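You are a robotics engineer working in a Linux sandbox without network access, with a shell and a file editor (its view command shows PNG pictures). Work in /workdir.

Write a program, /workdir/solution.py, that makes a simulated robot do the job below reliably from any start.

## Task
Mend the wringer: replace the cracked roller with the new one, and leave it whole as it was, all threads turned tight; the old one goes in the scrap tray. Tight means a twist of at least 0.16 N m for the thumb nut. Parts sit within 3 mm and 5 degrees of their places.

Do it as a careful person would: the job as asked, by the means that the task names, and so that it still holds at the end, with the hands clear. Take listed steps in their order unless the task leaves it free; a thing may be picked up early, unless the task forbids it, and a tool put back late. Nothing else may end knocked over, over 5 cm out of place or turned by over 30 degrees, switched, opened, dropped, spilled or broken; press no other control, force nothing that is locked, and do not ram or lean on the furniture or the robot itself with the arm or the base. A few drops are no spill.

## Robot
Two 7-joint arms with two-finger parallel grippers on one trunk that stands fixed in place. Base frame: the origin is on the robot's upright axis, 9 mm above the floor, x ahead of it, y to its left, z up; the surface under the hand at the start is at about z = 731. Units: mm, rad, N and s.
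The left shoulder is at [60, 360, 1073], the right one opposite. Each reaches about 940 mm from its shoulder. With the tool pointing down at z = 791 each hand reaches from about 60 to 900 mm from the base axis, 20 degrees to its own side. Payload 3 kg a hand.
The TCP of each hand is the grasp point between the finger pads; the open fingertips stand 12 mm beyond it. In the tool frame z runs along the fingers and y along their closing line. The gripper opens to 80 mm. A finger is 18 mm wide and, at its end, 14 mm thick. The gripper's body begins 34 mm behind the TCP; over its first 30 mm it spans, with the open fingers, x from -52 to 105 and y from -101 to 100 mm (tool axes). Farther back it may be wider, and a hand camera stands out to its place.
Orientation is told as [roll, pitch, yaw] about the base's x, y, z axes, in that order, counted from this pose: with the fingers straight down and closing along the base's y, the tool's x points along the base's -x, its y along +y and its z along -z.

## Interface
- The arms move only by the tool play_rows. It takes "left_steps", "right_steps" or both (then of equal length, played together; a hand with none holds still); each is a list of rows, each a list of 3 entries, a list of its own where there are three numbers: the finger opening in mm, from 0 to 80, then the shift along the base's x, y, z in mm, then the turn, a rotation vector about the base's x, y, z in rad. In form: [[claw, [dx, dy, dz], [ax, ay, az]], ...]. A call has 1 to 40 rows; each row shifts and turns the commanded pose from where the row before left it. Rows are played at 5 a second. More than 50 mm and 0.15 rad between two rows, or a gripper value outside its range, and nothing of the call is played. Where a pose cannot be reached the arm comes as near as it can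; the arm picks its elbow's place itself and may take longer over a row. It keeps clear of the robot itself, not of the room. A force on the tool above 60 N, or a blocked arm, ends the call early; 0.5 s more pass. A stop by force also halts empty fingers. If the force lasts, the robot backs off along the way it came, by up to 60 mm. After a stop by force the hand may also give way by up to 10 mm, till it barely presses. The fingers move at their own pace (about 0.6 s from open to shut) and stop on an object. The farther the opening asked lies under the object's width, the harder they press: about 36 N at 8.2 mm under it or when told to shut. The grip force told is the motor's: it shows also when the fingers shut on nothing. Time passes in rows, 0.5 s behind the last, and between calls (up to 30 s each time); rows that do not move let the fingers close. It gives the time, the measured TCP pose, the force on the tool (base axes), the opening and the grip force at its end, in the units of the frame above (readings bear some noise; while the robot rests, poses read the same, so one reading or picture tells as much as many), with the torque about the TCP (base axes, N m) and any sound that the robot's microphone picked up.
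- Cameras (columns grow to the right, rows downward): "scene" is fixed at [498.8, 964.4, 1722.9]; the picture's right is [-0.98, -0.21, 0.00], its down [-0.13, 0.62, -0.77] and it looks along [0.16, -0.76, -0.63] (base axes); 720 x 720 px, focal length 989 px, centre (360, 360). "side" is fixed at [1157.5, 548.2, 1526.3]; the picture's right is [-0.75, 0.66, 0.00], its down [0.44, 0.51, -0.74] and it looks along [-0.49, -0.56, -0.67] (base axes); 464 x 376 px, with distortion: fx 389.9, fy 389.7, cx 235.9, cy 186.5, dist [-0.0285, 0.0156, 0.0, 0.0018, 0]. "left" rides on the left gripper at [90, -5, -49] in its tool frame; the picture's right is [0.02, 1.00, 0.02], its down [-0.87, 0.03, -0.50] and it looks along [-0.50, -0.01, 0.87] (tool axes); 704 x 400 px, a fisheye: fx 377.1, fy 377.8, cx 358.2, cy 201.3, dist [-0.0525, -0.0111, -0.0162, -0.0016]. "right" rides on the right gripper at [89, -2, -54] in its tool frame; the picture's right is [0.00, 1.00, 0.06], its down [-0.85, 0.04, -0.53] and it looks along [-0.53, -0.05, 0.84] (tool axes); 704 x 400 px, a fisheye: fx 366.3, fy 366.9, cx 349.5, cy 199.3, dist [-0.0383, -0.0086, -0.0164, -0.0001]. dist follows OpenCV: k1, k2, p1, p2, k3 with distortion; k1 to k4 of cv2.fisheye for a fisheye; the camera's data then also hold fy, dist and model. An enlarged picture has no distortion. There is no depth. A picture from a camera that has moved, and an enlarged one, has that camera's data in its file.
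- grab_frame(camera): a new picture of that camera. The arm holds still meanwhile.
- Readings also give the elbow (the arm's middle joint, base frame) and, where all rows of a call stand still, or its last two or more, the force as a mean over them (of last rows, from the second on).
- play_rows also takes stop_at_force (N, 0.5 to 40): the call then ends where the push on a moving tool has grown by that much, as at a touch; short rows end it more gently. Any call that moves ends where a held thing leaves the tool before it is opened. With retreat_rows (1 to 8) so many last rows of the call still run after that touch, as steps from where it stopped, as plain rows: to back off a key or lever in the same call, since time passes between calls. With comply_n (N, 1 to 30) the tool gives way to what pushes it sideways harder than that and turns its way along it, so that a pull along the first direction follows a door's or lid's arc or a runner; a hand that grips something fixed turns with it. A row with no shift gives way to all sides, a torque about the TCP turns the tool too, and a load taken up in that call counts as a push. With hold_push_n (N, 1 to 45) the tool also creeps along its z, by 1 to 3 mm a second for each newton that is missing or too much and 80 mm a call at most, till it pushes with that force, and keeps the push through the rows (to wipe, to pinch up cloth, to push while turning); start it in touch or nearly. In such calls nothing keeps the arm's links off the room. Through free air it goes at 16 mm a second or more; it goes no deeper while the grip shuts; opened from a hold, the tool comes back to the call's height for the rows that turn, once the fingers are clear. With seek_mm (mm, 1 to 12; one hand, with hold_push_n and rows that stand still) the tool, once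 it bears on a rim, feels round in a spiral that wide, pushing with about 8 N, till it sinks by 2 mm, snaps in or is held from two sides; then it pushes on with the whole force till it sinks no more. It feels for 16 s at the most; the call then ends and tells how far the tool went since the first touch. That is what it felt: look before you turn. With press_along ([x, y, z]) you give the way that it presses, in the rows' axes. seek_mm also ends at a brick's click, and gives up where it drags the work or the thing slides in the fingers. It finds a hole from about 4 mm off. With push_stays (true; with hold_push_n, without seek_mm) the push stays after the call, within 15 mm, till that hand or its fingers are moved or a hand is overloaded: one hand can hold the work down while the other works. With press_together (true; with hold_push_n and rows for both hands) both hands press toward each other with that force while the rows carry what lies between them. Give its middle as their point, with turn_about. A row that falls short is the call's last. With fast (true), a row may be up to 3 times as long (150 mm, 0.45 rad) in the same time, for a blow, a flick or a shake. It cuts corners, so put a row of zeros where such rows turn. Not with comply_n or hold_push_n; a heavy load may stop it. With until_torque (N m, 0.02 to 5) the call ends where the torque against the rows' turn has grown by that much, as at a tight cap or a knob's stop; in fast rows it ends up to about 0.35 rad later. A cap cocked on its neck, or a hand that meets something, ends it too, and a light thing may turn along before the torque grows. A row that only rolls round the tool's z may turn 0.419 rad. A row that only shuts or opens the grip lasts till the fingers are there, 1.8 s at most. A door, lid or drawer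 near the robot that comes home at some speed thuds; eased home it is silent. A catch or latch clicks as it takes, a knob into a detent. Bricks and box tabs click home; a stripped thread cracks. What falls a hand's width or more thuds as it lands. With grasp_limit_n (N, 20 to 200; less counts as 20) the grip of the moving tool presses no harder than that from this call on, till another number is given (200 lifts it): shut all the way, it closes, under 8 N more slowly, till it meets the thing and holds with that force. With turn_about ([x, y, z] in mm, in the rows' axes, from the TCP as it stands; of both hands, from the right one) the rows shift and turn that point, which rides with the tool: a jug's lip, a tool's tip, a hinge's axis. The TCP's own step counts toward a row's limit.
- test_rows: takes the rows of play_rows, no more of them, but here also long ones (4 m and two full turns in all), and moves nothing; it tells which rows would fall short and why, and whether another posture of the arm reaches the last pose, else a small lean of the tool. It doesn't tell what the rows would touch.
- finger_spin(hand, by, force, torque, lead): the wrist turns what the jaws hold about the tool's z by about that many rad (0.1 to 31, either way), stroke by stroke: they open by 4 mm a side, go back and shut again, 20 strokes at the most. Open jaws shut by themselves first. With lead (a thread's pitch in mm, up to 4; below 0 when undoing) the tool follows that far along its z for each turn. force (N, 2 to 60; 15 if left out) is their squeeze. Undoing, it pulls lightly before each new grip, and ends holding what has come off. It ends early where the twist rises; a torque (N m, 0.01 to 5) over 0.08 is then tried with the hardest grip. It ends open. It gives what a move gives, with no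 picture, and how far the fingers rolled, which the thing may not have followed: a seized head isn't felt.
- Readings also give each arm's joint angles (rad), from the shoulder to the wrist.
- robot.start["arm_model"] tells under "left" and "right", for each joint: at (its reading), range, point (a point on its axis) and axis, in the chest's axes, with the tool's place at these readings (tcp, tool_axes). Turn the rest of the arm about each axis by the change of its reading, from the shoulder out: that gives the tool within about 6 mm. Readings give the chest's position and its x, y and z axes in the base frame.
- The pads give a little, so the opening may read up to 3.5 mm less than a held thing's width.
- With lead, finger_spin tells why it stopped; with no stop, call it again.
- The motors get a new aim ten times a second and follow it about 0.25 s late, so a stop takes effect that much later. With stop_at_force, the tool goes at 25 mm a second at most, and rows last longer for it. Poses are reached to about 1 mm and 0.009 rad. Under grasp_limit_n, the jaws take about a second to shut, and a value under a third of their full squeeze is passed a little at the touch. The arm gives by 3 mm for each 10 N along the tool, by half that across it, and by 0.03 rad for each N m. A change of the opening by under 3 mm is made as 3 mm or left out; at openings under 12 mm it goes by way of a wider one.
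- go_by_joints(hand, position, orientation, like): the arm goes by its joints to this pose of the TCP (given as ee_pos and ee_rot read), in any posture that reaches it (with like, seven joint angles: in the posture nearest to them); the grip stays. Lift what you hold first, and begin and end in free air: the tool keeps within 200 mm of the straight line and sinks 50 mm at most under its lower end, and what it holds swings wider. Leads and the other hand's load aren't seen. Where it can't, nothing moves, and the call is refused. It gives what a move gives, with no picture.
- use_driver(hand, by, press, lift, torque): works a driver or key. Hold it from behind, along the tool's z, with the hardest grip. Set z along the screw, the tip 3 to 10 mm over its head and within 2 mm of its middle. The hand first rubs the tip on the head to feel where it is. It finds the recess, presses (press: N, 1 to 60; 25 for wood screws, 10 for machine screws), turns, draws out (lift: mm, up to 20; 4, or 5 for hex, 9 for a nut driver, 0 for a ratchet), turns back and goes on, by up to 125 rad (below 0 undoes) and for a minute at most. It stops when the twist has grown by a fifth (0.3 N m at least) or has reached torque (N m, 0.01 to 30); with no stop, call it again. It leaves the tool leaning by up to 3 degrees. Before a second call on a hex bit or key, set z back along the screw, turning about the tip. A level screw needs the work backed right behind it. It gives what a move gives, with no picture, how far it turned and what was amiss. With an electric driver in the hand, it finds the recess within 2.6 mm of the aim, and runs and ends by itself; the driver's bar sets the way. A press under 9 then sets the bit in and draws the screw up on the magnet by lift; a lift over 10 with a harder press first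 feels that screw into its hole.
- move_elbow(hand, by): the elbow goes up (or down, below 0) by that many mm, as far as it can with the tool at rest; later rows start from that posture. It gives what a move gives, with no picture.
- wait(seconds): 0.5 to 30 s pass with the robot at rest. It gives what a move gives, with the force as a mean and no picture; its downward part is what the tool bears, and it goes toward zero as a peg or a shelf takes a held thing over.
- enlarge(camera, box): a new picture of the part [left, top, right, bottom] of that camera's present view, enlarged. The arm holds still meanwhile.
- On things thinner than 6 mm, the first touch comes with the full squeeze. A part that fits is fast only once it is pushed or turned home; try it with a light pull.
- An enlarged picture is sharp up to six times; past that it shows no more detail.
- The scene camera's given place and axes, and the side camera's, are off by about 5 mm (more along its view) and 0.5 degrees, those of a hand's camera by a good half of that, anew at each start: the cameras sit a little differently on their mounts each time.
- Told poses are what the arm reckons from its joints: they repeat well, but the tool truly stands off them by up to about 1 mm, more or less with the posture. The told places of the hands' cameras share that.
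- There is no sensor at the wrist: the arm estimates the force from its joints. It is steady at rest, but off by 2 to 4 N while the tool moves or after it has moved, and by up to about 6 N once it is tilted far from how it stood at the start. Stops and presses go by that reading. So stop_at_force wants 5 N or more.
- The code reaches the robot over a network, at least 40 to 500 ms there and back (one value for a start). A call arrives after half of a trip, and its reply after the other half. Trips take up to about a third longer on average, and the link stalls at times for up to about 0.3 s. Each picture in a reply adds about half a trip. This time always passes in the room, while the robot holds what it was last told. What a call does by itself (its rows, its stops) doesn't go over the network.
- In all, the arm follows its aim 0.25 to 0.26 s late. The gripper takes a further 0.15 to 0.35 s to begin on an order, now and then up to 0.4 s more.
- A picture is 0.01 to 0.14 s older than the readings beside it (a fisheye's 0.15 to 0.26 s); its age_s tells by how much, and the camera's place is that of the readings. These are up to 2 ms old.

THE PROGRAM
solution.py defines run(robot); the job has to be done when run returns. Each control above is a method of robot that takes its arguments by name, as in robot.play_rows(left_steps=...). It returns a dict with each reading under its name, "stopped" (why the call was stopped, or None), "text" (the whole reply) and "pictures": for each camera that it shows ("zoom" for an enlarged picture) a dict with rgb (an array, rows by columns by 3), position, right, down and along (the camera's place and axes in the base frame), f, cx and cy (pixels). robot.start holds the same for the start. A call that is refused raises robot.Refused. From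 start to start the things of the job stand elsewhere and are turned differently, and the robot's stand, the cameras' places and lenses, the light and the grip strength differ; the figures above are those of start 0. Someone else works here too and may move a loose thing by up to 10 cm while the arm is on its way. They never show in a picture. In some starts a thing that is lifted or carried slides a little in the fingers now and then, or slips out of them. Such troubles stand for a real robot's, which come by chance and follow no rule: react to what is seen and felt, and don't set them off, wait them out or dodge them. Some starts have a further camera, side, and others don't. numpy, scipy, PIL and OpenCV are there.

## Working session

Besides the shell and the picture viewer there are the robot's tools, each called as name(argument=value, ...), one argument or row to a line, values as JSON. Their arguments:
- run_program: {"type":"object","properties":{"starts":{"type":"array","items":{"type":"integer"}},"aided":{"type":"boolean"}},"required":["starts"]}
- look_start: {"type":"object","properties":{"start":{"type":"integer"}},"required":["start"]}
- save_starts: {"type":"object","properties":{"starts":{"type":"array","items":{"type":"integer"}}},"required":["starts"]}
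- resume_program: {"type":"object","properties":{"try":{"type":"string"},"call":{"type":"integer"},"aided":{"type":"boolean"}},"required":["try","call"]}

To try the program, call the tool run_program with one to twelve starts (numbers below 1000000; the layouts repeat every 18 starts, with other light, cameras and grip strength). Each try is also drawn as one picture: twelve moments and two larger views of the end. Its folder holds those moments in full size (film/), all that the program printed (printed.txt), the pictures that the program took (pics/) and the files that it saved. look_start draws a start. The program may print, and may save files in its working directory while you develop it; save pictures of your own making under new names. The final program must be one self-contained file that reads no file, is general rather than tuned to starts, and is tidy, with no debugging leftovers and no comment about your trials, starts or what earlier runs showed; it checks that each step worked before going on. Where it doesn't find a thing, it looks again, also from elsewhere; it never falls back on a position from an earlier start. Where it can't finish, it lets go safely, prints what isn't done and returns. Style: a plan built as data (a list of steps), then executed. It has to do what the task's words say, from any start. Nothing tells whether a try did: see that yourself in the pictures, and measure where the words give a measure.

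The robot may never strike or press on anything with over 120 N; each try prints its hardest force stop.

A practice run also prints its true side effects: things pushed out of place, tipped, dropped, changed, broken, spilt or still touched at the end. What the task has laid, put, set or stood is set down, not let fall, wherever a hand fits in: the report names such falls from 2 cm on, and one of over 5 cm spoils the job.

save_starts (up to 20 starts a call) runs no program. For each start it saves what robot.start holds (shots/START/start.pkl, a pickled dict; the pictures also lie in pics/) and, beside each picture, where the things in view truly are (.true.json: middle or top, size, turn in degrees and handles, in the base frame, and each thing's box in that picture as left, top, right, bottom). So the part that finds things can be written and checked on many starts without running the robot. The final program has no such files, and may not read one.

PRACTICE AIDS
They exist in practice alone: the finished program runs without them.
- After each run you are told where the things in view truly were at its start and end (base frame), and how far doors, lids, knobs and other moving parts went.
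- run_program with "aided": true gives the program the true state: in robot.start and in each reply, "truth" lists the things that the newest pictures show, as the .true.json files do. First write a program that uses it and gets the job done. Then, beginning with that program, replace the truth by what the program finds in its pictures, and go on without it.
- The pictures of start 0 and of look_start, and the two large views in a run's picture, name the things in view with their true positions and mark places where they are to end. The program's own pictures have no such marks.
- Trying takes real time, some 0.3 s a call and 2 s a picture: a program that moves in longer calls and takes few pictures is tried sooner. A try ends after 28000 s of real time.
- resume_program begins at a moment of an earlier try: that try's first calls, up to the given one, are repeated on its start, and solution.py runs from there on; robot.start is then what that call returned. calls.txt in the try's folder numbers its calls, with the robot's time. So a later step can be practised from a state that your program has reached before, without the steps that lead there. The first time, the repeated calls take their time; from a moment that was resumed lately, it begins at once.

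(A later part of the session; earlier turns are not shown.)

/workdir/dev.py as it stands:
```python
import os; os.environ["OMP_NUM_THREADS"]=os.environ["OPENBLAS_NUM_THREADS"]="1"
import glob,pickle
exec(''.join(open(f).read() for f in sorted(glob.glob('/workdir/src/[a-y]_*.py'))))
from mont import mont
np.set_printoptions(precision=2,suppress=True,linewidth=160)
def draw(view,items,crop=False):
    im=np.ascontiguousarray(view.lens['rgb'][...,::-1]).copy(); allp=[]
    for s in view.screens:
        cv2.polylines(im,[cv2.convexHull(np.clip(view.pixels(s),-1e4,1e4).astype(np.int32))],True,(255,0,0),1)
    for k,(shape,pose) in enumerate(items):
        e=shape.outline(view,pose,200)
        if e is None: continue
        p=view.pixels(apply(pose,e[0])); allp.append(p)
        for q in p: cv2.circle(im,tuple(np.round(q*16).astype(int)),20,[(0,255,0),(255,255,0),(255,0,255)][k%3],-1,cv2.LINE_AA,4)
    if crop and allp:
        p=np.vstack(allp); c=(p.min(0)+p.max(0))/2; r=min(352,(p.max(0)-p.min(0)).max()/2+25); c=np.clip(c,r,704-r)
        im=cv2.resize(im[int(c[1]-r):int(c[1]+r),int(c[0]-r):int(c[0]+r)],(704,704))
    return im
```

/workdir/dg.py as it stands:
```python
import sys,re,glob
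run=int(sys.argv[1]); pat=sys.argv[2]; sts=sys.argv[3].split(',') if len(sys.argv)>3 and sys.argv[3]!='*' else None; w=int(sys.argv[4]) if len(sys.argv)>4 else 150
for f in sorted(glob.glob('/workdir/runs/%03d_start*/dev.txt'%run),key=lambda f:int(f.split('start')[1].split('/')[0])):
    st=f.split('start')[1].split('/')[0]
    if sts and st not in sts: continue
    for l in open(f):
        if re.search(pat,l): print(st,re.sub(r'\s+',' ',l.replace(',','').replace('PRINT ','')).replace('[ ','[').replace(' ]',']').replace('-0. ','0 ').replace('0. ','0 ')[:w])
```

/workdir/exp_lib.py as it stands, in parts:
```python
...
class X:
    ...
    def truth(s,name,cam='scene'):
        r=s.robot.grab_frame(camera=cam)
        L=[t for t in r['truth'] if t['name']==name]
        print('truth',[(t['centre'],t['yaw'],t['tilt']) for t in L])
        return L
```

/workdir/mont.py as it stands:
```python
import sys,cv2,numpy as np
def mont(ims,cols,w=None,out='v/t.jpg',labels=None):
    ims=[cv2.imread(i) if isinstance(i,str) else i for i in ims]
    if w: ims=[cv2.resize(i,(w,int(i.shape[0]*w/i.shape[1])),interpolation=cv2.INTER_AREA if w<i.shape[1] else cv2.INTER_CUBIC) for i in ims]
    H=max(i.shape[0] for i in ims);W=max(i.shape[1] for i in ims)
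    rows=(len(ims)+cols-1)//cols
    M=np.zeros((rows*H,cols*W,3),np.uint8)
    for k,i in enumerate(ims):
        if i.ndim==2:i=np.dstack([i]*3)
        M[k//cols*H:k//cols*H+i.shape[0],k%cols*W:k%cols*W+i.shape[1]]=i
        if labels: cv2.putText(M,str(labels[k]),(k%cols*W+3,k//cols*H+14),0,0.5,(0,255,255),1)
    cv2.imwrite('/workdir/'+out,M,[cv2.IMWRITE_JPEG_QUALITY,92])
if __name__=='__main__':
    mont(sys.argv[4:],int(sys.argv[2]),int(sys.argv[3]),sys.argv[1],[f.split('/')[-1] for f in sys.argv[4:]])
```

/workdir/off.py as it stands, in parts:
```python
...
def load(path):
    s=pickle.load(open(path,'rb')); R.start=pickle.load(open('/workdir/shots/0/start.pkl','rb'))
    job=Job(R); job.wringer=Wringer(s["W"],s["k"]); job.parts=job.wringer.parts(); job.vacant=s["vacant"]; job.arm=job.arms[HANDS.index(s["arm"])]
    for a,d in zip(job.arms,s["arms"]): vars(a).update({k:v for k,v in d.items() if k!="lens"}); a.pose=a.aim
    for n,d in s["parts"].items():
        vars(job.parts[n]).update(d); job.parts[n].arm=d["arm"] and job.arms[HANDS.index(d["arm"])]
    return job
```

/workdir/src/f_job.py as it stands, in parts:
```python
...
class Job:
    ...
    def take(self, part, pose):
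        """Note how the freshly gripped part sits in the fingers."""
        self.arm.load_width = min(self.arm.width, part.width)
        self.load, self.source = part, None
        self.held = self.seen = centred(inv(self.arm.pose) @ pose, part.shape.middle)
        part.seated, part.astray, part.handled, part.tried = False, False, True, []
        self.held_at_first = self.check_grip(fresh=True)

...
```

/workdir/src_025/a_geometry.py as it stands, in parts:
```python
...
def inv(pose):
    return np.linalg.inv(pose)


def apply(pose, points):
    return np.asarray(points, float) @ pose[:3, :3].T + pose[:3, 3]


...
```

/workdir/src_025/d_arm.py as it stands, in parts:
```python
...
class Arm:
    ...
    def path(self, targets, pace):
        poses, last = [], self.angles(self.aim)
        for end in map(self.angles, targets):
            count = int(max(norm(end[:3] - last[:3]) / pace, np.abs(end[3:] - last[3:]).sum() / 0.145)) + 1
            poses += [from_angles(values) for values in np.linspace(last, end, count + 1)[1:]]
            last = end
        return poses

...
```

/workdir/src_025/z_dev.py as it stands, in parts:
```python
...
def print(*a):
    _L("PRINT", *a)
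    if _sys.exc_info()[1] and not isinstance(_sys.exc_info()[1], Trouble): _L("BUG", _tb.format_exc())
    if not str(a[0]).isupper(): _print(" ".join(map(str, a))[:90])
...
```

run_program(
  starts=[2,3,4,6,8,9,12,13,16,17],
  aided=true,
)

```text
start 2: the program ran to its end; ended at 578 s after 252 calls; force stops 0; side effects: none; picture: runs/026_start2/film.png
truly, at the start (base frame, mm): new roller middle [662.0, 266.0, 749.0], turned -59.0 degrees; bearing block middle [787.0, 26.0, 865.0], turned -91.0 degrees; bearing block middle [783.0, -197.0, 865.0], turned -91.0 degrees; pressure bar middle [785.0, -85.0, 894.0], turned -91.0 degrees; thumb nut middle [788.0, 56.0, 908.0], turned -91.0 degrees; thumb nut middle [782.0, -226.0, 908.0], turned -91.0 degrees; cracked roller middle [785.0, -85.0, 837.0], turned -91.0 degrees; scrap tray top [636.0, -361.0, 734.0], turned -99.0 degrees; scrap tray middle [636.0, -361.0, 744.0], turned -99.0 degrees
truly, at the end (base frame, mm): new roller middle [662.0, 266.0, 749.0], turned -59.0 degrees; bearing block middle [788.0, 26.0, 865.0], turned -91.0 degrees; bearing block middle [738.0, -138.0, 754.0], turned -110.0 degrees; pressure bar middle [776.0, -496.0, 737.0], turned -80.0 degrees; thumb nut middle [663.0, 55.0, 736.0], turned -29.0 degrees; thumb nut middle [665.0, -145.0, 736.0], turned -120.0 degrees; cracked roller middle [786.0, -85.0, 837.0], turned -91.0 degrees; scrap tray top [636.0, -361.0, 734.0], turned -99.0 degrees; scrap tray middle [636.0, -361.0, 744.0], turned -99.0 degrees
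truly, parts that move: wringer crank turns from 0 (shut) to 360 (open) degrees: -0 at the start, -0 to -0 on the way, 0 at the end
remove right block: it slipped out of the fingers
remove right block: the right hand met something on its way down
remove right block: the right hand met something on its way down
remove right block: the left hand met something on its way down
remove right block: the right hand met something on its way down
remove right block: the left hand met something on its way down
Not done: remove right block, remove left block, scrap old roller, install new roller, ins

start 3: the program ran to its end; ended at 1002 s after 452 calls; force stops 0; side effects: none; picture: runs/026_start3/film.png
truly, at the start (base frame, mm): new roller middle [707.0, 174.0, 752.0], turned -88.0 degrees; bearing block middle [780.0, 44.0, 870.0], turned -90.0 degrees; bearing block middle [780.0, -181.0, 870.0], turned -90.0 degrees; pressure bar middle [780.0, -68.0, 900.0], turned -90.0 degrees; thumb nut middle [780.0, 74.0, 914.0], turned -90.0 degrees; thumb nut middle [780.0, -211.0, 914.0], turned -90.0 degrees; cracked roller middle [780.0, -68.0, 842.0], turned -90.0 degrees; scrap tray top [626.0, -374.0, 738.0], turned -80.0 degrees; roller cradle middle [636.0, 149.0, 740.0], turned -102.0 degrees
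truly, at the end (base frame, mm): new roller middle [780.0, -68.0, 842.0], turned -90.0 degrees; bearing block middle [780.0, 45.0, 870.0], turned -90.0 degrees; bearing block middle [779.0, -181.0, 870.0], turned -90.0 degrees; pressure bar middle [780.0, -69.0, 900.0], turned -90.0 degrees; thumb nut middle [780.0, 74.0, 914.0], turned -125.0 degrees; thumb nut middle [780.0, -211.0, 914.0], turned -47.0 degrees; cracked roller middle [627.0, -377.0, 756.0], turned -80.0 degrees; scrap tray top [626.0, -375.0, 738.0], turned -80.0 degrees; scrap tray middle [626.0, -375.0, 748.0], turned -80.0 degrees
truly, parts that move: wringer crank turns from 0 (shut) to 360 (open) degrees: -0 at the start, -0 to -0 on the way, -0 at the end
remove right nut: it slipped out of the fingers
scrap old roller: it slipped out of the fingers
install left block: it slipped out of the fingers
The wringer is mended.

start 4: the program ran to its end; ended at 702 s after 319 calls; force stops 0; side effects: none; picture: runs/026_start4/film.png
truly, at the start (base frame, mm): new roller middle [679.0, 131.0, 767.0], turned -86.0 degrees; bearing block middle [775.0, 50.0, 891.0], turned -91.0 degrees; bearing block middle [773.0, -186.0, 891.0], turned -91.0 degrees; pressure bar middle [774.0, -68.0, 922.0], turned -91.0 degrees; thumb nut middle [776.0, 81.0, 936.0], turned -91.0 degrees; thumb nut middle [773.0, -217.0, 936.0], turned -91.0 degrees; cracked roller middle [774.0, -68.0, 862.0], turned -91.0 degrees; scrap tray top [627.0, -331.0, 752.0], turned -85.0 degrees; scrap tray middle [627.0, -331.0, 763.0], turned -85.0 degrees; wringer crank middle [774.0, -86.0, 826.0], turned to -0.0 degrees (shut 0.0, open 360.0)
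truly, at the end (base frame, mm): new roller middle [775.0, -67.0, 861.0], turned -90.0 degrees; bearing block middle [775.0, 50.0, 891.0], turned -91.0 degrees; bearing block middle [729.0, -109.0, 774.0], turned -117.0 degrees; pressure bar middle [755.0, -455.0, 756.0], turned -79.0 degrees; thumb nut middle [774.0, 226.0, 755.0], turned -25.0 degrees; thumb nut middle [646.0, -104.0, 755.0], turned -120.0 degrees; cracked roller middle [632.0, -334.0, 772.0], turned -86.0 degrees; scrap tray top [627.0, -331.0, 752.0], turned -85.0 degrees; scrap tray middle [627.0, -331.0, 763.0], turned -85.0 degrees
truly, parts that move: wringer crank turns from 0 (shut) to 360 (open) degrees: -0 at the start, -0 to -0 on the way, 0 at the end
install right block: it slipped out of the fingers
install right block: the right hand met something on its way down
install right block: the left hand met something on its way down
install right block: the right hand met something on its way down
install right block: the left hand met something on its way down
install right block: the right hand met something on its way down
Not done: install right block, install bar, run down right nut, run down left nut, tighten

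start 6: the program ran to its end; ended at 1336 s after 688 calls; force stops 0; side effects: none; picture: runs/026_start6/film.png
truly, at the start (base frame, mm): new roller middle [620.0, 297.0, 765.0], turned -100.0 degrees; bearing block middle [784.0, 83.0, 876.0], turned -95.0 degrees; bearing block middle [765.0, -138.0, 876.0], turned -95.0 degrees; pressure bar middle [774.0, -28.0, 905.0], turned -95.0 degrees; thumb nut middle [786.0, 113.0, 918.0], turned -95.0 degrees; thumb nut middle [762.0, -168.0, 918.0], turned -95.0 degrees; cracked roller middle [774.0, -28.0, 848.0], turned -95.0 degrees; scrap tray top [582.0, -293.0, 744.0], turned -98.0 degrees; roller cradle middle [620.0, 297.0, 747.0], turned -100.0 degrees; scrap tray middle [582.0, -293.0, 755.0], turned -98.0 degrees
truly, at the end (base frame, mm): new roller middle [774.0, -27.0, 848.0], turned -95.0 degrees; bearing block middle [784.0, 84.0, 875.0], turned -95.0 degrees; bearing block middle [765.0, -139.0, 875.0], turned 85.0 degrees; pressure bar middle [774.0, -28.0, 904.0], turned -95.0 degrees; thumb nut middle [786.0, 113.0, 918.0], turned 166.0 degrees; thumb nut middle [762.0, -168.0, 918.0], turned -14.0 degrees; cracked roller middle [584.0, -296.0, 763.0], turned -99.0 degrees; scrap tray top [583.0, -293.0, 745.0], turned -98.0 degrees; scrap tray middle [583.0, -293.0, 755.0], turned -98.0 degrees; roller cradle middle [620.0, 297.0, 747.0], turned -100.0 degrees
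truly, parts that move: wringer crank turns from 0 (shut) to 360 (open) degrees: -0 at the start, -0 to -0 on the way, -0 at the end
remove right nut: it slipped out of the fingers
remove right block: it slipped out of the fingers
remove right block: it slipped out of the fingers
install left block: it slipped out of the fingers
install bar: it slipped out of the fingers
run down left nut: it slipped out of the fingers
run down left nut: it slipped out of the fingers
run down left nut: it slipped out of the fingers
The wringer is mended.

start 8: the program ran to its end; ended at 1144 s after 567 calls; force stops 0; side effects: none; picture: runs/026_start8/film.png
truly, at the start (base frame, mm): new roller middle [664.0, 201.0, 760.0], turned -93.0 degrees; bearing block middle [793.0, -30.0, 877.0], turned -96.0 degrees; bearing block middle [767.0, -264.0, 877.0], turned -96.0 degrees; pressure bar middle [780.0, -147.0, 908.0], turned -96.0 degrees; thumb nut middle [797.0, 1.0, 922.0], turned -96.0 degrees; thumb nut middle [764.0, -295.0, 922.0], turned -96.0 degrees; cracked roller middle [780.0, -147.0, 848.0], turned -96.0 degrees; scrap tray top [617.0, -420.0, 738.0], turned -100.0 degrees; roller cradle middle [664.0, 201.0, 741.0], turned -93.0 degrees
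truly, at the end (base frame, mm): new roller middle [780.0, -147.0, 848.0], turned -96.0 degrees; bearing block middle [794.0, -29.0, 877.0], turned -96.0 degrees; bearing block middle [767.0, -264.0, 877.0], turned -96.0 degrees; pressure bar middle [781.0, -147.0, 908.0], turned -96.0 degrees; thumb nut middle [797.0, 1.0, 922.0], turned -80.0 degrees; thumb nut middle [764.0, -295.0, 922.0], turned -106.0 degrees; cracked roller middle [617.0, -425.0, 758.0], turned -100.0 degrees; scrap tray top [617.0, -420.0, 738.0], turned -100.0 degrees; scrap tray middle [617.0, -420.0, 749.0], turned -100.0 degrees
truly, parts that move: wringer crank turns from 0 (shut) to 360 (open) degrees: -0 at the start, -0 to -0 on the way, -0 at the end
remove right block: it slipped out of the fingers
install new roller: it slipped out of the fingers
install new roller: the new roller does not go into its seat as it was held
install left block: it slipped out of the fingers
The wringer is mended.

start 9: the program ran to its end; ended at 735 s after 373 calls; force stops 0; side effects: wringer block1 was dropped, not set down; picture: runs/026_start9/film.png
truly, at the start (base frame, mm): new roller middle [724.0, 217.0, 750.0], turned -84.0 degrees; bearing block middle [770.0, -43.0, 874.0], turned -97.0 degrees; bearing block middle [742.0, -277.0, 874.0], turned -97.0 degrees; pressure bar middle [756.0, -160.0, 905.0], turned -97.0 degrees; thumb nut middle [774.0, -12.0, 920.0], turned -97.0 degrees; thumb nut middle [738.0, -309.0, 920.0], turned -97.0 degrees; cracked roller middle [756.0, -160.0, 845.0], turned -97.0 degrees; scrap tray top [595.0, -419.0, 735.0], turned -79.0 degrees; scrap tray middle [595.0, -419.0, 746.0], turned -79.0 degrees; wringer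 crank middle [754.0, -178.0, 809.0], turned to -0.0 degrees (shut 0.0, open 360.0)
truly, at the end (base frame, mm): new roller middle [756.0, -161.0, 845.0], turned -97.0 degrees; bearing block middle [770.0, -43.0, 874.0], turned -97.0 degrees; bearing block middle [697.0, -414.0, 745.0], turned 146.0 degrees; pressure bar middle [615.0, 95.0, 739.0], turned -108.0 degrees; thumb nut middle [655.0, 25.0, 738.0], turned -34.0 degrees; thumb nut middle [625.0, -194.0, 738.0], turned -127.0 degrees; cracked roller middle [595.0, -421.0, 755.0], turned -78.0 degrees; scrap tray top [595.0, -419.0, 735.0], turned -79.0 degrees; scrap tray middle [595.0, -419.0, 746.0], turned -79.0 degrees
truly, parts that move: wringer crank turns from 0 (shut) to 360 (open) degrees: -0 at the start, -0.2 to -0 on the way, -0.2 at the end
install right block: it slipped out of the fingers
install right block: it slipped out of the fingers
install right block: the right hand met something on its way down
install right block: the right hand met something on its way down
install right block: the right hand met something on its way down
install right block: the right hand met something on its way down
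Not done: install right block, install bar, run down right nut, run down left nut, tighten

start 12: the program ran to its end; ended at 1048 s after 577 calls; force stops 2, the hardest at 60 N; side effects: none; picture: runs/026_start12/film.png
truly, at the start (base frame, mm): new roller middle [734.0, 388.0, 761.0], turned -109.0 degrees; bearing block middle [777.0, 130.0, 876.0], turned -84.0 degrees; bearing block middle [802.0, -96.0, 876.0], turned -84.0 degrees; pressure bar middle [789.0, 17.0, 906.0], turned -84.0 degrees; thumb nut middle [773.0, 160.0, 920.0], turned -84.0 degrees; thumb nut middle [805.0, -126.0, 920.0], turned -84.0 degrees; cracked roller middle [789.0, 17.0, 848.0], turned -84.0 degrees; scrap tray top [677.0, -268.0, 742.0], turned -91.0 degrees; scrap tray middle [677.0, -268.0, 753.0], turned -91.0 degrees; wringer crank middle [791.0, -1.0, 813.0], turned to -0.0 degrees (shut 0.0, open 360.0)
truly, at the end (base frame, mm): new roller middle [790.0, 16.0, 848.0], turned -84.0 degrees; bearing block middle [776.0, 130.0, 876.0], turned -84.0 degrees; bearing block middle [802.0, -97.0, 876.0], turned -84.0 degrees; pressure bar middle [621.0, 201.0, 753.0], turned -106.0 degrees; thumb nut middle [775.0, 255.0, 744.0], turned 126.0 degrees; thumb nut middle [676.0, -44.0, 744.0], turned 127.0 degrees; cracked roller middle [691.0, -237.0, 760.0], turned -91.0 degrees; scrap tray top [676.0, -255.0, 742.0], turned -91.0 degrees
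truly, parts that move: wringer crank turns from 0 (shut) to 360 (open) degrees: -0 at the start, -0 to -0 on the way, -0 at the end
install bar: it slipped out of the fingers
install bar: the fingers did not close on the bar
install bar: the right hand was stopped on its way
install bar: the right hand was stopped on its way
install bar: the fingers did not close on the bar
install bar: the fingers did not close on the bar
Not done: install bar, run down right nut, run down left nut, tighten left nut, tighten ri

start 13: the program ran to its end; ended at 965 s after 487 calls; force stops 0; side effects: none; picture: runs/026_start13/film.png
truly, at the start (base frame, mm): new roller middle [304.0, 559.0, 768.0], turned -54.0 degrees; bearing block middle [563.0, 557.0, 878.0], turned -49.0 degrees; bearing block middle [708.0, 389.0, 878.0], turned -49.0 degrees; pressure bar middle [635.0, 473.0, 907.0], turned -49.0 degrees; thumb nut middle [544.0, 580.0, 921.0], turned -49.0 degrees; thumb nut middle [727.0, 366.0, 921.0], turned -49.0 degrees; cracked roller middle [635.0, 473.0, 850.0], turned -49.0 degrees; scrap tray top [707.0, 176.0, 747.0], turned -49.0 degrees; scrap tray middle [707.0, 176.0, 757.0], turned -49.0 degrees; roller cradle middle [304.0, 559.0, 750.0], turned -54.0 degrees
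truly, at the end (base frame, mm): new roller middle [636.0, 474.0, 850.0], turned -49.0 degrees; bearing block middle [563.0, 557.0, 878.0], turned -50.0 degrees; bearing block middle [707.0, 389.0, 878.0], turned -50.0 degrees; pressure bar middle [636.0, 472.0, 907.0], turned -50.0 degrees; thumb nut middle [544.0, 580.0, 921.0], turned -115.0 degrees; thumb nut middle [727.0, 366.0, 921.0], turned -161.0 degrees; cracked roller middle [707.0, 181.0, 766.0], turned -49.0 degrees; scrap tray top [708.0, 176.0, 747.0], turned -49.0 degrees; roller cradle middle [303.0, 559.0, 750.0], turned -54.0 degrees; wringer crank middle [646.0, 460.0, 817.0], turned to -0.0 degrees (shut 0.0, open 360.0)
truly, parts that move: wringer crank turns from 0 (shut) to 360 (open) degrees: -0 at the start, -0 to -0 on the way, -0 at the end
remove left block: it slipped out of the fingers
install right block: it slipped out of the fingers
The wringer is mended.

start 16: the program ran to its end; ended at 1336 s after 647 calls; force stops 0; side effects: none; picture: runs/026_start16/film.png
truly, at the start (base frame, mm): new roller middle [733.0, 378.0, 762.0], turned -116.0 degrees; bearing block middle [775.0, 125.0, 879.0], turned -84.0 degrees; bearing block middle [797.0, -97.0, 879.0], turned -84.0 degrees; pressure bar middle [786.0, 14.0, 909.0], turned -84.0 degrees; thumb nut middle [773.0, 154.0, 922.0], turned -84.0 degrees; thumb nut middle [800.0, -127.0, 922.0], turned -84.0 degrees; cracked roller middle [786.0, 14.0, 852.0], turned -84.0 degrees; scrap tray top [671.0, -270.0, 748.0], turned -94.0 degrees; scrap tray middle [671.0, -270.0, 758.0], turned -94.0 degrees; wringer crank middle [788.0, -3.0, 817.0], turned to -0.0 degrees (shut 0.0, open 360.0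)
truly, at the end (base frame, mm): new roller middle [786.0, 13.0, 851.0], turned -84.0 degrees; bearing block middle [776.0, 124.0, 879.0], turned -84.0 degrees; bearing block middle [798.0, -98.0, 879.0], turned -84.0 degrees; pressure bar middle [787.0, 14.0, 908.0], turned -84.0 degrees; thumb nut middle [773.0, 154.0, 922.0], turned 36.0 degrees; thumb nut middle [800.0, -127.0, 922.0], turned -64.0 degrees; cracked roller middle [670.0, -273.0, 767.0], turned -94.0 degrees; scrap tray top [671.0, -270.0, 748.0], turned -94.0 degrees
truly, parts that move: wringer crank turns from 0 (shut) to 360 (open) degrees: -0 at the start, -0 to -0 on the way, -0 at the end
remove left nut: it slipped out of the fingers
remove bar: it slipped out of the fingers
remove right block: it slipped out of the fingers
remove left block: it slipped out of the fingers
install left block: it slipped out of the fingers
The wringer is mended.

start 17: the program ran to its end; ended at 8490 s after 1048 calls; force stops 0; side effects: none; picture: runs/026_start17/film.png
truly, at the start (base frame, mm): new roller middle [711.0, 298.0, 761.0], turned -95.0 degrees; bearing block middle [770.0, 141.0, 874.0], turned -85.0 degrees; bearing block middle [790.0, -85.0, 874.0], turned -85.0 degrees; pressure bar middle [780.0, 28.0, 904.0], turned -85.0 degrees; thumb nut middle [767.0, 171.0, 917.0], turned -85.0 degrees; thumb nut middle [793.0, -115.0, 917.0], turned -85.0 degrees; cracked roller middle [780.0, 28.0, 846.0], turned -85.0 degrees; scrap tray top [661.0, -263.0, 741.0], turned -72.0 degrees; roller cradle middle [711.0, 298.0, 743.0], turned -95.0 degrees
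truly, at the end (base frame, mm): new roller middle [555.0, 285.0, 756.0], turned -88.0 degrees; bearing block middle [665.0, 125.0, 760.0], turned -83.0 degrees; bearing block middle [646.0, 53.0, 760.0], turned -85.0 degrees; pressure bar middle [513.0, 362.0, 744.0], turned -99.0 degrees; thumb nut middle [524.0, 216.0, 743.0], turned 67.0 degrees; thumb nut middle [665.0, -35.0, 743.0], turned 3.0 degrees; cracked roller middle [659.0, -266.0, 760.0], turned -73.0 degrees; scrap tray top [661.0, -263.0, 741.0], turned -72.0 degrees
truly, parts that move: wringer crank turns from 0 (shut) to 360 (open) degrees: -0 at the start, -0 to -0 on the way, -0 at the end
remove left block: it slipped out of the fingers
install new roller: it slipped out of the fingers
install new roller: the fingers did not close on the new roller
install new roller: the fingers did not close on the new roller
install new roller: the fingers did not close on the new roller
install new roller: the fingers did not close on the new roller
install new roller: the fingers did not close on the new roller
Not done: install new roller, install left block, install right block, install bar, run do
```

```bash
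cd /workdir; grep -c BUG runs/026_*/dev.txt | tr '\n' ' '; cat > aft.py <<'EOF'
"""aft.py run start regex nlines [occurrence] [minq]: lines after the regex, weak fits left out"""
import sys,re
L=open('runs/%s_start%s/dev.txt'%(sys.argv[1],sys.argv[2])).read().split('\n'); occ=int(sys.argv[5]) if len(sys.argv)>5 else 0; mq=float(sys.argv[6]) if len(sys.argv)>6 else .25
i=[k for k,l in enumerate(L) if re.search(sys.argv[3],l)][occ]; n=0
for l in L[i:]:
    m=re.match(r'FIT .* q=(\S+)',l)
    if m and float(m[1])<mq and 'check_grip' not in l: continue
    l=re.sub(r' J \[.*?\]| Tz \S+','',l); l=re.sub(r'stopped in row (\d+) \(\w+ hand\): (.{0,25}).*',r'STOP\1 \2',l); l=re.sub(r'(\d\.\d\d)\d',r'\1',l); l=re.sub(r'[ ,]+',' ',l)
    print(l[:170]); n+=1
    if n>=int(sys.argv[4]): break
EOF
python aft.py 026 2 FOUND 26; echo; python aft.py 026 4 FOUND 12;  echo; python dg.py 026 'DROP|FOUND|CHOOSE|PRINT|SET_DOWN' 9 200 | tail -16
```

```text
runs/026_start12/dev.txt:0 runs/026_start13/dev.txt:0 runs/026_start16/dev.txt:0 runs/026_start17/dev.txt:0 runs/026_start2/dev.txt:0 runs/026_start3/dev.txt:0 runs/026_start4/dev.txt:0 runs/026_start6/dev.txt:0 runs/026_start8/dev.txt:0 runs/026_start9/dev.txt:0 FOUND new roller True [347. 130. 21.] up 1.0 truth ([348.0 131.0 19.0] 23)
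STEP remove left nut call 59 t 117.4
 c60 t124.6 l 14 _play2 [789.6 55.6 952.2] [-0.00 -0.35 -1.44] F [-1.4 -0.8 3.8] w 42.0 0.0
 c62 t127.0 l 1 _play2 [787.6 56.4 951.2] [0.00 -0.34 -1.45] F [0.5 -0.6 2.1] w 42.0 0.0
 c63 t128.5 l 3 _play2 [788.4 55.7 942.9] [0.00 -0.34 -1.45] F [-2.2 0.2 1.7] w 42.0 0.1
 c64 t129.7 l 2 _play2 [788.4 55.8 943.2] [0.00 -0.34 -1.45] F [-2.1 0.2 1.7] w 42.0 0.1
 c65 t131.6 l 6 _play2 [788.4 55.6 918.1] [0.00 -0.34 -1.45] F [-2.2 -1.5 1.4] w 42.0 0.1
 c66 t134.5 l 8 _play2 [788.5 56.5 918.4] [0.00 -0.35 0.65] F [-1.0 2.4 2.5] w 26.4 41.3
 c67 t137.2 l 8 _play2 [787.8 55.4 919.2] [0.0 -0.35 -1.45] F [-1.2 -0.8 0.6] w 38.4 0.0
 c68 t140.0 l 8 _play2 [788.3 56.1 919.4] [0.0 -0.35 0.65] F [-4.9 3.0 2.0] w 26.4 41.5
 c69 t144.0 l 8 _play2 [788.3 55.1 919.3] [0.00 -0.35 -1.44] F [-1.2 -0.3 1.1] w 38.6 0.1
 c70 t146.6 l 8 _play2 [789.2 57.0 919.8] [0.0 -0.35 0.65] F [1.8 3.0 1.1] w 26.6 40.7
 c71 t149.2 l 8 _play2 [788.7 55.0 920.0] [0.0 -0.35 -1.45] F [-1.6 -1.4 -0.5] w 38.6 0.1
 c72 t151.8 l 8 _play2 [789.1 56.8 920.6] [-0.00 -0.35 0.65] F [1.6 0.6 1.3] w 26.6 41.3
 c73 t154.6 l 8 _play2 [788.4 55.3 921.7] [0.00 -0.35 -1.45] F [-1.5 -2.0 0.5] w 38.6 0.0
 c75 t156.9 l 1 _play2 [787.9 56.2 919.9] [0.0 -0.35 -1.44] F [-0.5 -1.6 2.1] w 38.6 0.1
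 c76 t159.7 l 8 _play2 [788.4 56.1 920.4] [-0.00 -0.34 0.66] F [-3.3 0.4 2.0] w 26.6 40.7
 c77 t162.7 l 8 _play2 [788.3 56.6 920.9] [0.00 -0.35 -1.44] F [-1.8 -1.5 0.9] w 38.6 0.1
 c78 t166.3 l 8 _play2 [788.1 55.9 920.5] [-0.00 -0.34 0.65] F [-1.9 -1.3 2.0] w 26.6 40.9
 c79 t169.7 l 8 _play2 [788.4 56.2 920.9] [0.00 -0.34 -1.44] F [0.2 1.2 0.0] w 38.6 0.0
 c80 t172.5 l 8 _play2 [788.2 56.1 921.3] [0.0 -0.34 0.65] F [-2.9 0.5 1.7] w 26.6 41.2
 c81 t175.3 l 8 _play2 [788.1 56.3 921.4] [0.00 -0.35 -1.44] F [-0.8 -1.0 1.4] w 38.6 0.1
 c82 t178.1 l 8 _play2 [787.9 56.0 922.3] [0.00 -0.35 0.65] F [-1.1 -0.1 2.3] w 26.6 41.1
 c83 t180.9 l 8 _play2 [788.1 56.4 922.5] [0.00 -0.34 -1.45] F [-0.8 -1.3 -0.4] w 38.6 0.0
 c84 t184.4 l 8 _play2 [788.2 56.1 923.2] [0.00 -0.35 0.65] F [2.4 -1.2 2.4] w 26.6 41.2
 c85 t187.0 l 8 _play2 [787.7 56.2 924.1] [0.00 -0.34 -1.45] F [0.5 -1.2 0.1] w 38.6 0.0

FOUND new roller True [198. 97. 17.] up 1.0 truth ([199.0 97.0 19.0] 45)
STEP remove left nut call 54 t 101.7
 c55 t111.0 l 25 _play2 [776.2 80.1 968.8] [0.0 -0.00 3.03] F [-0.5 1.1 0.3] w 43.9 0.0
 c57 t113.1 l 1 _play2 [775.6 81.7 969.8] [-0.00 0.0 3.03] F [2.5 -1.6 -0.2] w 43.9 0.0
 c58 t114.2 l 2 _play2 [775.6 81.4 969.8] [-0.00 0.0 3.03] F [2.4 -1.7 -0.1] w 43.9 0.0
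 c59 t116.0 l 6 _play2 [775.2 81.2 944.9] [-0.00 -0.00 3.03] F [1.4 0.0 0.3] w 43.9 0.2
 c60 t119.4 l 11 _play2 [775.8 81.1 945.4] [0.00 0.00 0.94] F [4.4 -0.1 -1.0] w 28.2 60.5
 c61 t122.9 l 11 _play2 [775.0 81.0 945.1] [-0.00 0.00 3.02] F [0.7 0.4 -1.7] w 41.1 0.2
 c62 t126.2 l 11 _play2 [776.3 81.5 946.4] [-0.00 0.00 0.93] F [2.3 1.9 0.4] w 28.2 61.3
 c63 t129.6 l 11 _play2 [775.3 81.1 946.7] [0.0 0.00 3.02] F [2.1 0.3 -0.2] w 41.1 0.1
 c64 t132.8 l 11 _play2 [775.6 81.2 947.4] [0.0 0.00 0.94] F [4.8 -0.2 0.6] w 27.9 61.1
 c65 t136.1 l 11 _play2 [774.7 81.4 947.3] [-0.00 0.00 3.02] F [1.0 -0.4 -1.1] w 41.1 0.1

9 install right block: it slipped out of the fingers 
9 FOUND right block True [-258. 29. 14.] up 0.0 truth ([118.0 -0.0 143.0] 0) ([-259.0 28.0 14.0] 90) 
9 CHOOSE_GRASP right block right [-4.5 0 2.3 0 -0.7 0.] False 
9 CHOOSE_GRASP right block right [-4.5 0 0 -1.57 -0.38 2.51] False 
9 install right block: the right hand met something on its way down 
9 CHOOSE_GRASP right block right [-4.5 0 2.3 0 -0.7 0.] False 
9 CHOOSE_GRASP right block right [-4.5 0 2.3 0 -0.7 0.] False 
9 CHOOSE_GRASP right block right [-4.5 0 0 -1.57 -0.38 2.51] False 
9 install right block: the right hand met something on its way down 
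9 CHOOSE_GRASP right block right [-4.5 0 2.3 0 -0.7 0.] False 
9 CHOOSE_GRASP right block right [-4.5 0 0 -1.57 -0.38 2.51] False 
9 install right block: the right hand met something on its way down 
9 CHOOSE_GRASP right block right [-4.5 0 2.3 0 -0.7 0.] False 
9 CHOOSE_GRASP right block right [-4.5 0 0 -1.57 -0.38 2.51] False 
9 install right block: the right hand met something on its way down 
9 Not done: install right block install bar run down right nut run down left nut tighten left nut tighten right nut 
```

```bash
cd /workdir && python dg.py 026 'DROP|FOUND|CHOOSE|PRINT' 12 170 | tail -22; python dg.py 026 'DROP|FOUND|PRINT' 17 170 | tail -32 | head -14
```

```text
12 CHOOSE_GRASP right block right [0 0 11.09 0 -0.15 0.] True 
12 CHOOSE_GRASP bar left [40 0 7.61 0.13 0 3.14] True 
12 install bar: it slipped out of the fingers 
12 FOUND bar True [-259. 172. 7.] up 1.0 truth ([206.0 159.0 15.0] 90) 
12 CHOOSE_GRASP bar right [0 0 7.61 0 0 0.] False 
12 FOUND bar True [202. 155. 7.] up 1.0 truth ([206.0 159.0 15.0] 90) 
12 CHOOSE_GRASP bar left [40 0 7.61 0.13 0 3.14] True 
12 install bar: the fingers did not close on the bar 
12 CHOOSE_GRASP bar left [40 0 7.61 0.24 0 3.13] True 
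12 FOUND bar True [-259. 108. 7.] up 1.0 truth ([204.0 154.0 15.0] 90) 
12 CHOOSE_GRASP bar right [-20 0 7.61 0 0 0.] False 
12 install bar: the right hand was stopped on its way 
12 CHOOSE_GRASP bar right [-40 0 7.61 0 0 0.] False 
12 install bar: the right hand was stopped on its way 
12 CHOOSE_GRASP bar right [-20 0 7.61 0 -0.08 0.] False 
12 FOUND bar False [-258. 106. 7.] up 1.0 truth ([204.0 154.0 15.0] 90) 
12 install bar: the fingers did not close on the bar 
12 FOUND bar True [198. 146. 7.] up 1.0 truth ([204.0 154.0 15.0] 90) 
12 CHOOSE_GRASP left nut left [0 0 6.77 0 0 0.] True 
12 CHOOSE_GRASP bar left [40 0 7.61 0.13 0 3.14] True 
12 install bar: the fingers did not close on the bar 
12 Not done: install bar run down right nut run down left nut tighten left nut tighten right nut 
17 FOUND new roller True [275. 45. 25.] up 1.0 truth ([275.0 44.0 25.0] 1) 
17 DROP right block [-293.35 11.66 56.17] 
17 DROP left block [120.27 145.83 212.17] 
17 remove left block: it slipped out of the fingers 
17 FOUND left block True [121. 104. 13.] up 0.0 truth ([121.0 104.0 14.0] 90) ([37.0 131.0 24.0] 0) 
17 FOUND left block True [468. 14. 13.] up 0.0 truth ([466.0 15.0 14.0] 90) ([37.0 131.0 24.0] 0) 
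17 FOUND left block True [123. 175. 23.] up 1.0 truth ([122.0 176.0 24.0] 0) ([37.0 131.0 24.0] 0) 
17 DROP new roller [197.05 31.42 231.47] 
17 install new roller: it slipped out of the fingers 
17 FOUND new roller True [10 -1. 69.] up 0.9 truth ([276.0 201.0 20.0] 42) 
17 FOUND new roller False [10 -1. 69.] up 0.9 truth ([276.0 201.0 20.0] 42) 
17 install new roller: the fingers did not close on the new roller 
17 FOUND new roller True [10 -1. 70.] up 0.9 truth ([276.0 201.0 20.0] 42) 
17 FOUND new roller False [10 -1. 70.] up 0.9 truth ([276.0 201.0 20.0] 42) 
```

```bash
cd /workdir && cat > slips.py <<'EOF'
import sys,re,glob
for f in sorted(sum([glob.glob(f'runs/{r}_*/dev.txt') for r in sys.argv[1:]],[])):
  L=open(f).read().split('\n'); tg=None; inj=False
  for i,l in enumerate(L):
    m=re.match(r' c\d+ t([\d.]+) .* w ([\d.]+) ([\d.]+)',l)
    if m and float(m[3])<5 and float(m[2])>35: tg=float(m[1])
    if l.startswith('DROP'): inj=i
    if 'slipped' in l and not (inj and i-inj<6):
        p=[x for x in L[max(0,i-4):i] if x.startswith(' c')]
        if p:
            m=re.match(r' c\d+ t([\d.]+) \w (\d+) (\w+) (\[.*?\])',p[-1]); r=re.search(r'stopped in row (\d+)',p[-1])
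            print(f[5:-8],l[6:30],'| dt %.0f'%(float(m[1])-(tg or 0)),m[4],r and r[1],'of',m[2],'thud' in p[-1])
EOF
python slips.py 018 022 023 026; python aft.py 026 9 "DROP right block" 30 -1
```

```text
018_start0 scrap old roller: it sli | dt 5 [779.5, -140.6, 888.5] None of 10 False
018_start6 remove left nut: it slip | dt 5 [761.5, 166.2, 955.6] 5 of 20 True
022_start5 remove right nut: it sli | dt 14 [654.7, -145.2, 783.9] 27 of 27 False
023_start2 remove left block: it sl | dt 8 [794.6, 185.4, 921.8] 8 of 13 True
026_start12 install bar: it slipped  | dt 6 [626.2, 230.5, 923.0] 4 of 12 False
026_start16 remove left nut: it slip | dt 11 [683.3, 131.8, 971.9] 9 of 18 True
026_start16 install left block: it s | dt 6 [766.5, 231.5, 1001.9] 8 of 32 True
026_start6 remove right nut: it sli | dt 10 [690.8, -118.5, 967.7] 13 of 27 True
026_start6 remove right block: it s | dt 7 [744.7, -315.2, 838.6] 12 of 13 False
026_start6 run down left nut: it sl | dt 5 [733.2, 214.4, 952.0] 5 of 9 True
026_start6 run down left nut: it sl | dt 5 [689.1, 173.0, 884.3] 3 of 9 False
026_start9 install right block: it  | dt 12 [725.4, -454.0, 915.0] 9 of 13 True
DROP right block [-207.48 -0.23 269.95]
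 c303 t591.7 r 3 _play2 [731.3 -365.4 1000.8] [0.00 -0.15 -0.12] F [-1.0 -1.0 0.1] w 0.0 24.6
PRINT install right block: it slipped out of the fingers
 c304 t592.9 r 2 _play2 [731.3 -365.5 1000.8] [0.00 -0.15 -0.12] F [-0.7 -0.8 0.0] w 14.0 0.1
 c305 t595.1 r 8 _play2 [731.1 -365.3 1041.5] [0.00 -0.15 -0.12] F [-0.8 -1.6 -1.5] w 14.0 0.0
 c306 t599.3 r 14 _play2 [742.3 -277.4 970.7] [0.00 0.00 1.45] F [-1.0 -0.1 0.7] w 70.4 0.0
 c309 t604.5 r 13 _play2 [609.1 -341.3 983.8] [-0.00 -0.00 -0.00] F [-0.6 -0.1 0.9] w 79.9 0.0
FIT 62 fit_lying right block q=0.80 d=[ 0. 2.17 -6.85] [-14.23 0. 0. ] at [ 710.07 -421.14 744.53] err [-0.07 1.56 -0.47] tilt 90 yaw 146.0/-33 0.4s
FIT 63 fit_lying right block q=0.41 d=[ 0. -8.9 -13.58] [75.78 0. -0. ] at [ 710.07 -421.14 744.53] err [-0.07 1.56 -0.47] tilt 90 yaw 146.0/-34 0.6s
FIT 65 fit_lying right block q=0.29 d=[4.83 0. 3.15] [ 0. 14.16 0. ] at [ 686.19 -405.28 744.53] err [ 2.31 0.02 -0.47] tilt 90 yaw 146.0/-124 0.6s
FIT 67 fit_lying right block q=0.33 d=[ 2.11 0. -7.03] [ 0. 14.21 0. ] at [ 709.9 -421.04 744.53] err [-0.23 1.66 -0.47] tilt 90 yaw 146.0/56 0.6s
FOUND right block True [-258. 29. 14.] up 0.0 truth ([118.0 -0.0 143.0] 0) ([-259.0 28.0 14.0] 90)
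CHOOSE_GRASP right block right [-4.5 0. 2.3 0. -0.7 0. ] False
 c313 t615.9 r 12 _play2 [610.5 -410.8 850.4] [0.00 0.10 -0.58] F [-1.7 0.4 1.4] w 70.0 0.0
FIT 68 fit_lying right block q=0.59 d=[ 0. -0.64 0.83] [-0.09 0. 0. ] at [ 710.4 -422.13 744.53] err [ 0.25 0.54 -0.47] tilt 90 yaw 146.0/-33 0.4s
CHOOSE_GRASP right block right [-4.5 0. 0. -1.57 -0.38 2.51] False
 c317 t624.8 r 32 _play2 [592.8 -408.6 859.2] [0.00 -0.34 2.25] F [-0.5 -0.3 2.4] w 70.0 0.0
 c319 t626.6 r 1 _play2 [591.5 -408.1 859.5] [0.0 -0.34 2.25] F [0.1 -0.4 1.1] w 70.0 0.1
FIT 69 fit_lying right block q=0.59 d=[ 0. -0.37 -1.18] [ 0.14 -0. -0. ] at [ 709.21 -421.79 744.53] err [-0.91 0.91 -0.47] tilt 90 yaw 146.0/-34 0.5s
 c323 t631.3 r 11 _play2 [709.1 -421.3 902.0] [0.00 -0.45 2.25] F [0.5 1.5 2.1] w 55.1 0.0
 c324 t633.9 r 29 _play2 [709.5 -422.1 873.7] [-0.00 -0.44 2.26] F [1.4 0.7 1.0] w 54.9 0.0 STOP10 the force on the tool cha
PRINT install right block: the right hand met something on its way down
 c326 t636.2 r 2 _play2 [709.3 -422.5 873.5] [-0.00 -0.45 2.25] F [-0.9 -1.8 3.6] w 68.6 0.1
 c327 t638.6 r 9 _play2 [708.8 -421.5 912.6] [-0.00 -0.45 2.26] F [-0.4 0.6 0.9] w 68.8 0.0
CHOOSE_GRASP right block right [-4.5 0. 2.3 0. -0.7 0. ] False
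 c328 t645.7 r 32 _play2 [608.3 -409.4 849.5] [0.00 0.09 -0.59] F [0.2 0.8 1.7] w 68.8 0.1
 c330 t647.6 r 1 _play2 [609.9 -411.2 849.3] [0.0 0.09 -0.59] F [-1.1 0.8 1.4] w 68.8 0.1
FIT 70 fit_lying right block q=0.58 d=[-0. 0.57 0.79] [-0.15 0. 0. ] at [ 710.19 -421.76 744.53] err [ 0.04 0.91 -0.47] tilt 90 yaw 146.0/-33 0.5s
CHOOSE_GRASP right block right [-4.5 0. 2.3 0. -0.7 0. ] False
 c334 t652.1 r 10 _play2 [611.2 -411.4 849.7] [0.0 0.10 -0.58] F [-1.5 -0.4 0.2] w 68.8 0.1
```

```bash
cd /workdir && cat > t14.py <<'EOF'
from dev import *
import re,os
for f in sorted(sum([glob.glob(f'runs/{r}_*/dev.txt') for r in ('018','022','023','026')],[])):
  d=os.path.dirname(f); sp=glob.glob(d+'/state_remove_left_nut.pkl')
  if not sp: continue
  Wi=inv(pickle.load(open(sp[0],'rb'))['W']); L=open(f).read().split('\n'); P=[]
  for i,l in enumerate(L):
    m=re.match(r' c\d+ t[\d.]+ \w \d+ \w+ (\[.*?\])',l)
    if m: P.append(apply(Wi,eval(m[1])))
    if 'nut: it slipped' in l:
        T=None
        for x in L[i+1:]:
            if x.startswith('STEP') or 'slipped' in x: break
            m=re.match(r'FOUND \w+ nut (\w+) (\[.*?\]) up (\S+) truth(.*)',x)
            if m: T=m[1][0]+m[2]+' '+m[3]+m[4]; break
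        print(d[5:].replace('start',''),l[6:24],P[-1].round(),T and re.sub(r'\.0|,','',T))
EOF
python t14.py | cut -c1-160
```

```text
018_0 remove right nut:  [-88. 117.  97.] T[-86. 115.   6.] 1 ([135 122 6] 0) ([-86 115 6] 0)
018_0 remove right nut:  [-88. 117.  48.] T[-89. 118.   6.] 1 ([135 122 6] 0) ([-89 118 6] 0)
018_10 remove left nut: i [115.  57. 232.] T[118. 130.   6.] 1 ([116 129 6] 180) ([-143 0 181] 0)
018_10 remove left nut: i [ 80. 128.  59.] T[ 78. 129.   6.] 1 ([76 126 6] 180) ([-143 0 181] 0)
018_10 remove right nut:  [-64. 119. 188.] T[-62. 118.   6.] 1
018_12 remove left nut: i [135.  97. 232.] T[140.  84.   6.] 1 ([138 84 6] 0) ([-144 0 182] 0)
018_13 remove left nut: i [238.  60.  62.] T[239.  59.   6.] 1 ([238 60 6] 0) ([-141 0 177] 0)
018_13 remove left nut: i [239.  61. 227.] T[240.  59.   6.] 1 ([239 60 6] 0) ([-141 0 177] 0)
018_13 remove right nut:  [-58. 130. 120.] T[-56. 129.   6.] 1 ([239 61 6] 0) ([-57 129 6] 0)
018_13 remove right nut:  [-56. 130.  76.] T[-56. 129.   6.] 1 ([239 61 6] 0) ([-57 131 6] 0)
018_17 remove left nut: i [ 83.  83. 232.] T[101.  71.   6.] 1 ([99 69 6] 180) ([-144 -0 180] 0)
018_17 remove left nut: i [101. 129. 232.] T[96. 72.  6.] 1
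018_17 remove right nut:  [-114.   38.  230.] T[-143.  111.    6.] 1 ([98 134 6] 180) ([-140 112 6] 180)
018_2 remove right nut:  [-120.   33.  229.] F[-120.   33.    6.] 1 ([138 124 6] 0) ([-128 785 -671] 90)
018_6 remove left nut: i [206.  33. 229.] T[194.  28.   6.] 1 ([193 28 6] 0) ([-141 0 177] 0)
018_6 remove left nut: i [192.  29. 215.] T[188.   1.   6.] 1
018_6 remove left nut: i [222.   9. 228.] T[206.  35.   6.] 1 ([205 33 6] 180) ([-141 0 177] 0)
018_6 run down right nut [-68. 124. 227.] T[-67. 120.   6.] 1
018_6 run down right nut [-128.   21.  226.] F[-128.   20.    6.] 1
018_7 remove left nut: i [271. -19. 164.] T[270. -18.   6.] 1 ([270 -18 7] 0) ([-151 -0 190] 0)
018_7 remove right nut:  [-151.    0.  234.] None
018_7 remove right nut:  [-151.    1.  233.] None
018_7 run down left nut: [150.  -2. 214.] T[ 113. -107.    6.] 1 ([113 -106 7] 0) ([-151 -0 190] 0)
022_1 remove right nut:  [-150.   -0.  234.] None
022_10 remove left nut: i [ 78. 123. 187.] T[ 85. 114.   6.] 1 ([84 114 6] 0) ([-143 0 181] 0)
022_10 remove right nut:  [-122.   32.  232.] F[-122.   32.    6.] 1 ([78 123 6] 0) ([-105 643 -682] 180)
022_11 remove right nut:  [-99.  57. 230.] T[-102.  231.    6.] 1 ([117 121 6] 0) ([-102 231 6] 0)
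022_14 run down right nut [-150.    0.  233.] F[-150.    0.    6.] 1 ([107 119 7] 0) ([-2019 535 -725] 90)
022_4 remove left nut: i [294.   2. 137.] T[294.   4.   6.] 1 ([293 4 7] 0) ([-148 -0 188] 0)
022_4 remove right nut:  [-97.  61. 239.] F[-98.  61.   6.] 1 ([294 3 7] 0) ([-187 170 -733] 180)
022_5 remove right nut:  [-76. 116.  50.] T[-75. 114.   6.] 1 ([304 -15 6] 0) ([-75 116 6] 0)
022_7 remove left nut: i [281. -20. 195.] T[281. -18.   6.] 1 ([281 -19 7] 0) ([-151 -0 190] 0)
022_7 remove right nut:  [-64. 105. 241.] T[-73.  94.   6.] 1 ([281 -21 7] 0) ([-74 96 7] 0)
022_7 remove right nut:  [-73.  95. 242.] T[-71.  93.   6.] 1 ([281 -21 7] 0) ([-72 95 7] 0)
022_9 remove left nut: i [150.  -0. 234.] None
022_9 remove right nut:  [-134.   19.  240.] F[-135.   19.    6.] 1 ([171 121 7] 0) ([342 131 -733] 0)
023_0 remove right nut:  [-128.   31.  228.] F[-128.   31.    6.] 1 ([134 121 6] 0) ([237 150 -734] 180)
023_12 remove left nut: i [144.   0. 225.] None
026_16 remove left nut: i [128.  91. 228.] T[136.  70.   6.] -1
026_3 remove right nut:  [-107.   79.  230.] T[-112.   73.    6.] 1 ([53 135 6] 0) ([-112 72 6] 0)
026_6 remove right nut:  [-98.  75. 227.] T[-102.   67.    6.] 1 ([239 59 6] 0) ([-102 67 6] 0)
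026_6 run down left nut: [238.  61. 211.] T[192. 100.   6.] 1 ([192 100 6] 0) ([-141 0 177] 0)
026_6 run down left nut: [193. 101. 143.] T[192. 100.   6.] 1 ([192 100 6] 0) ([-141 0 177] 0)
026_6 run down left nut: [141.  -0. 205.] None
```

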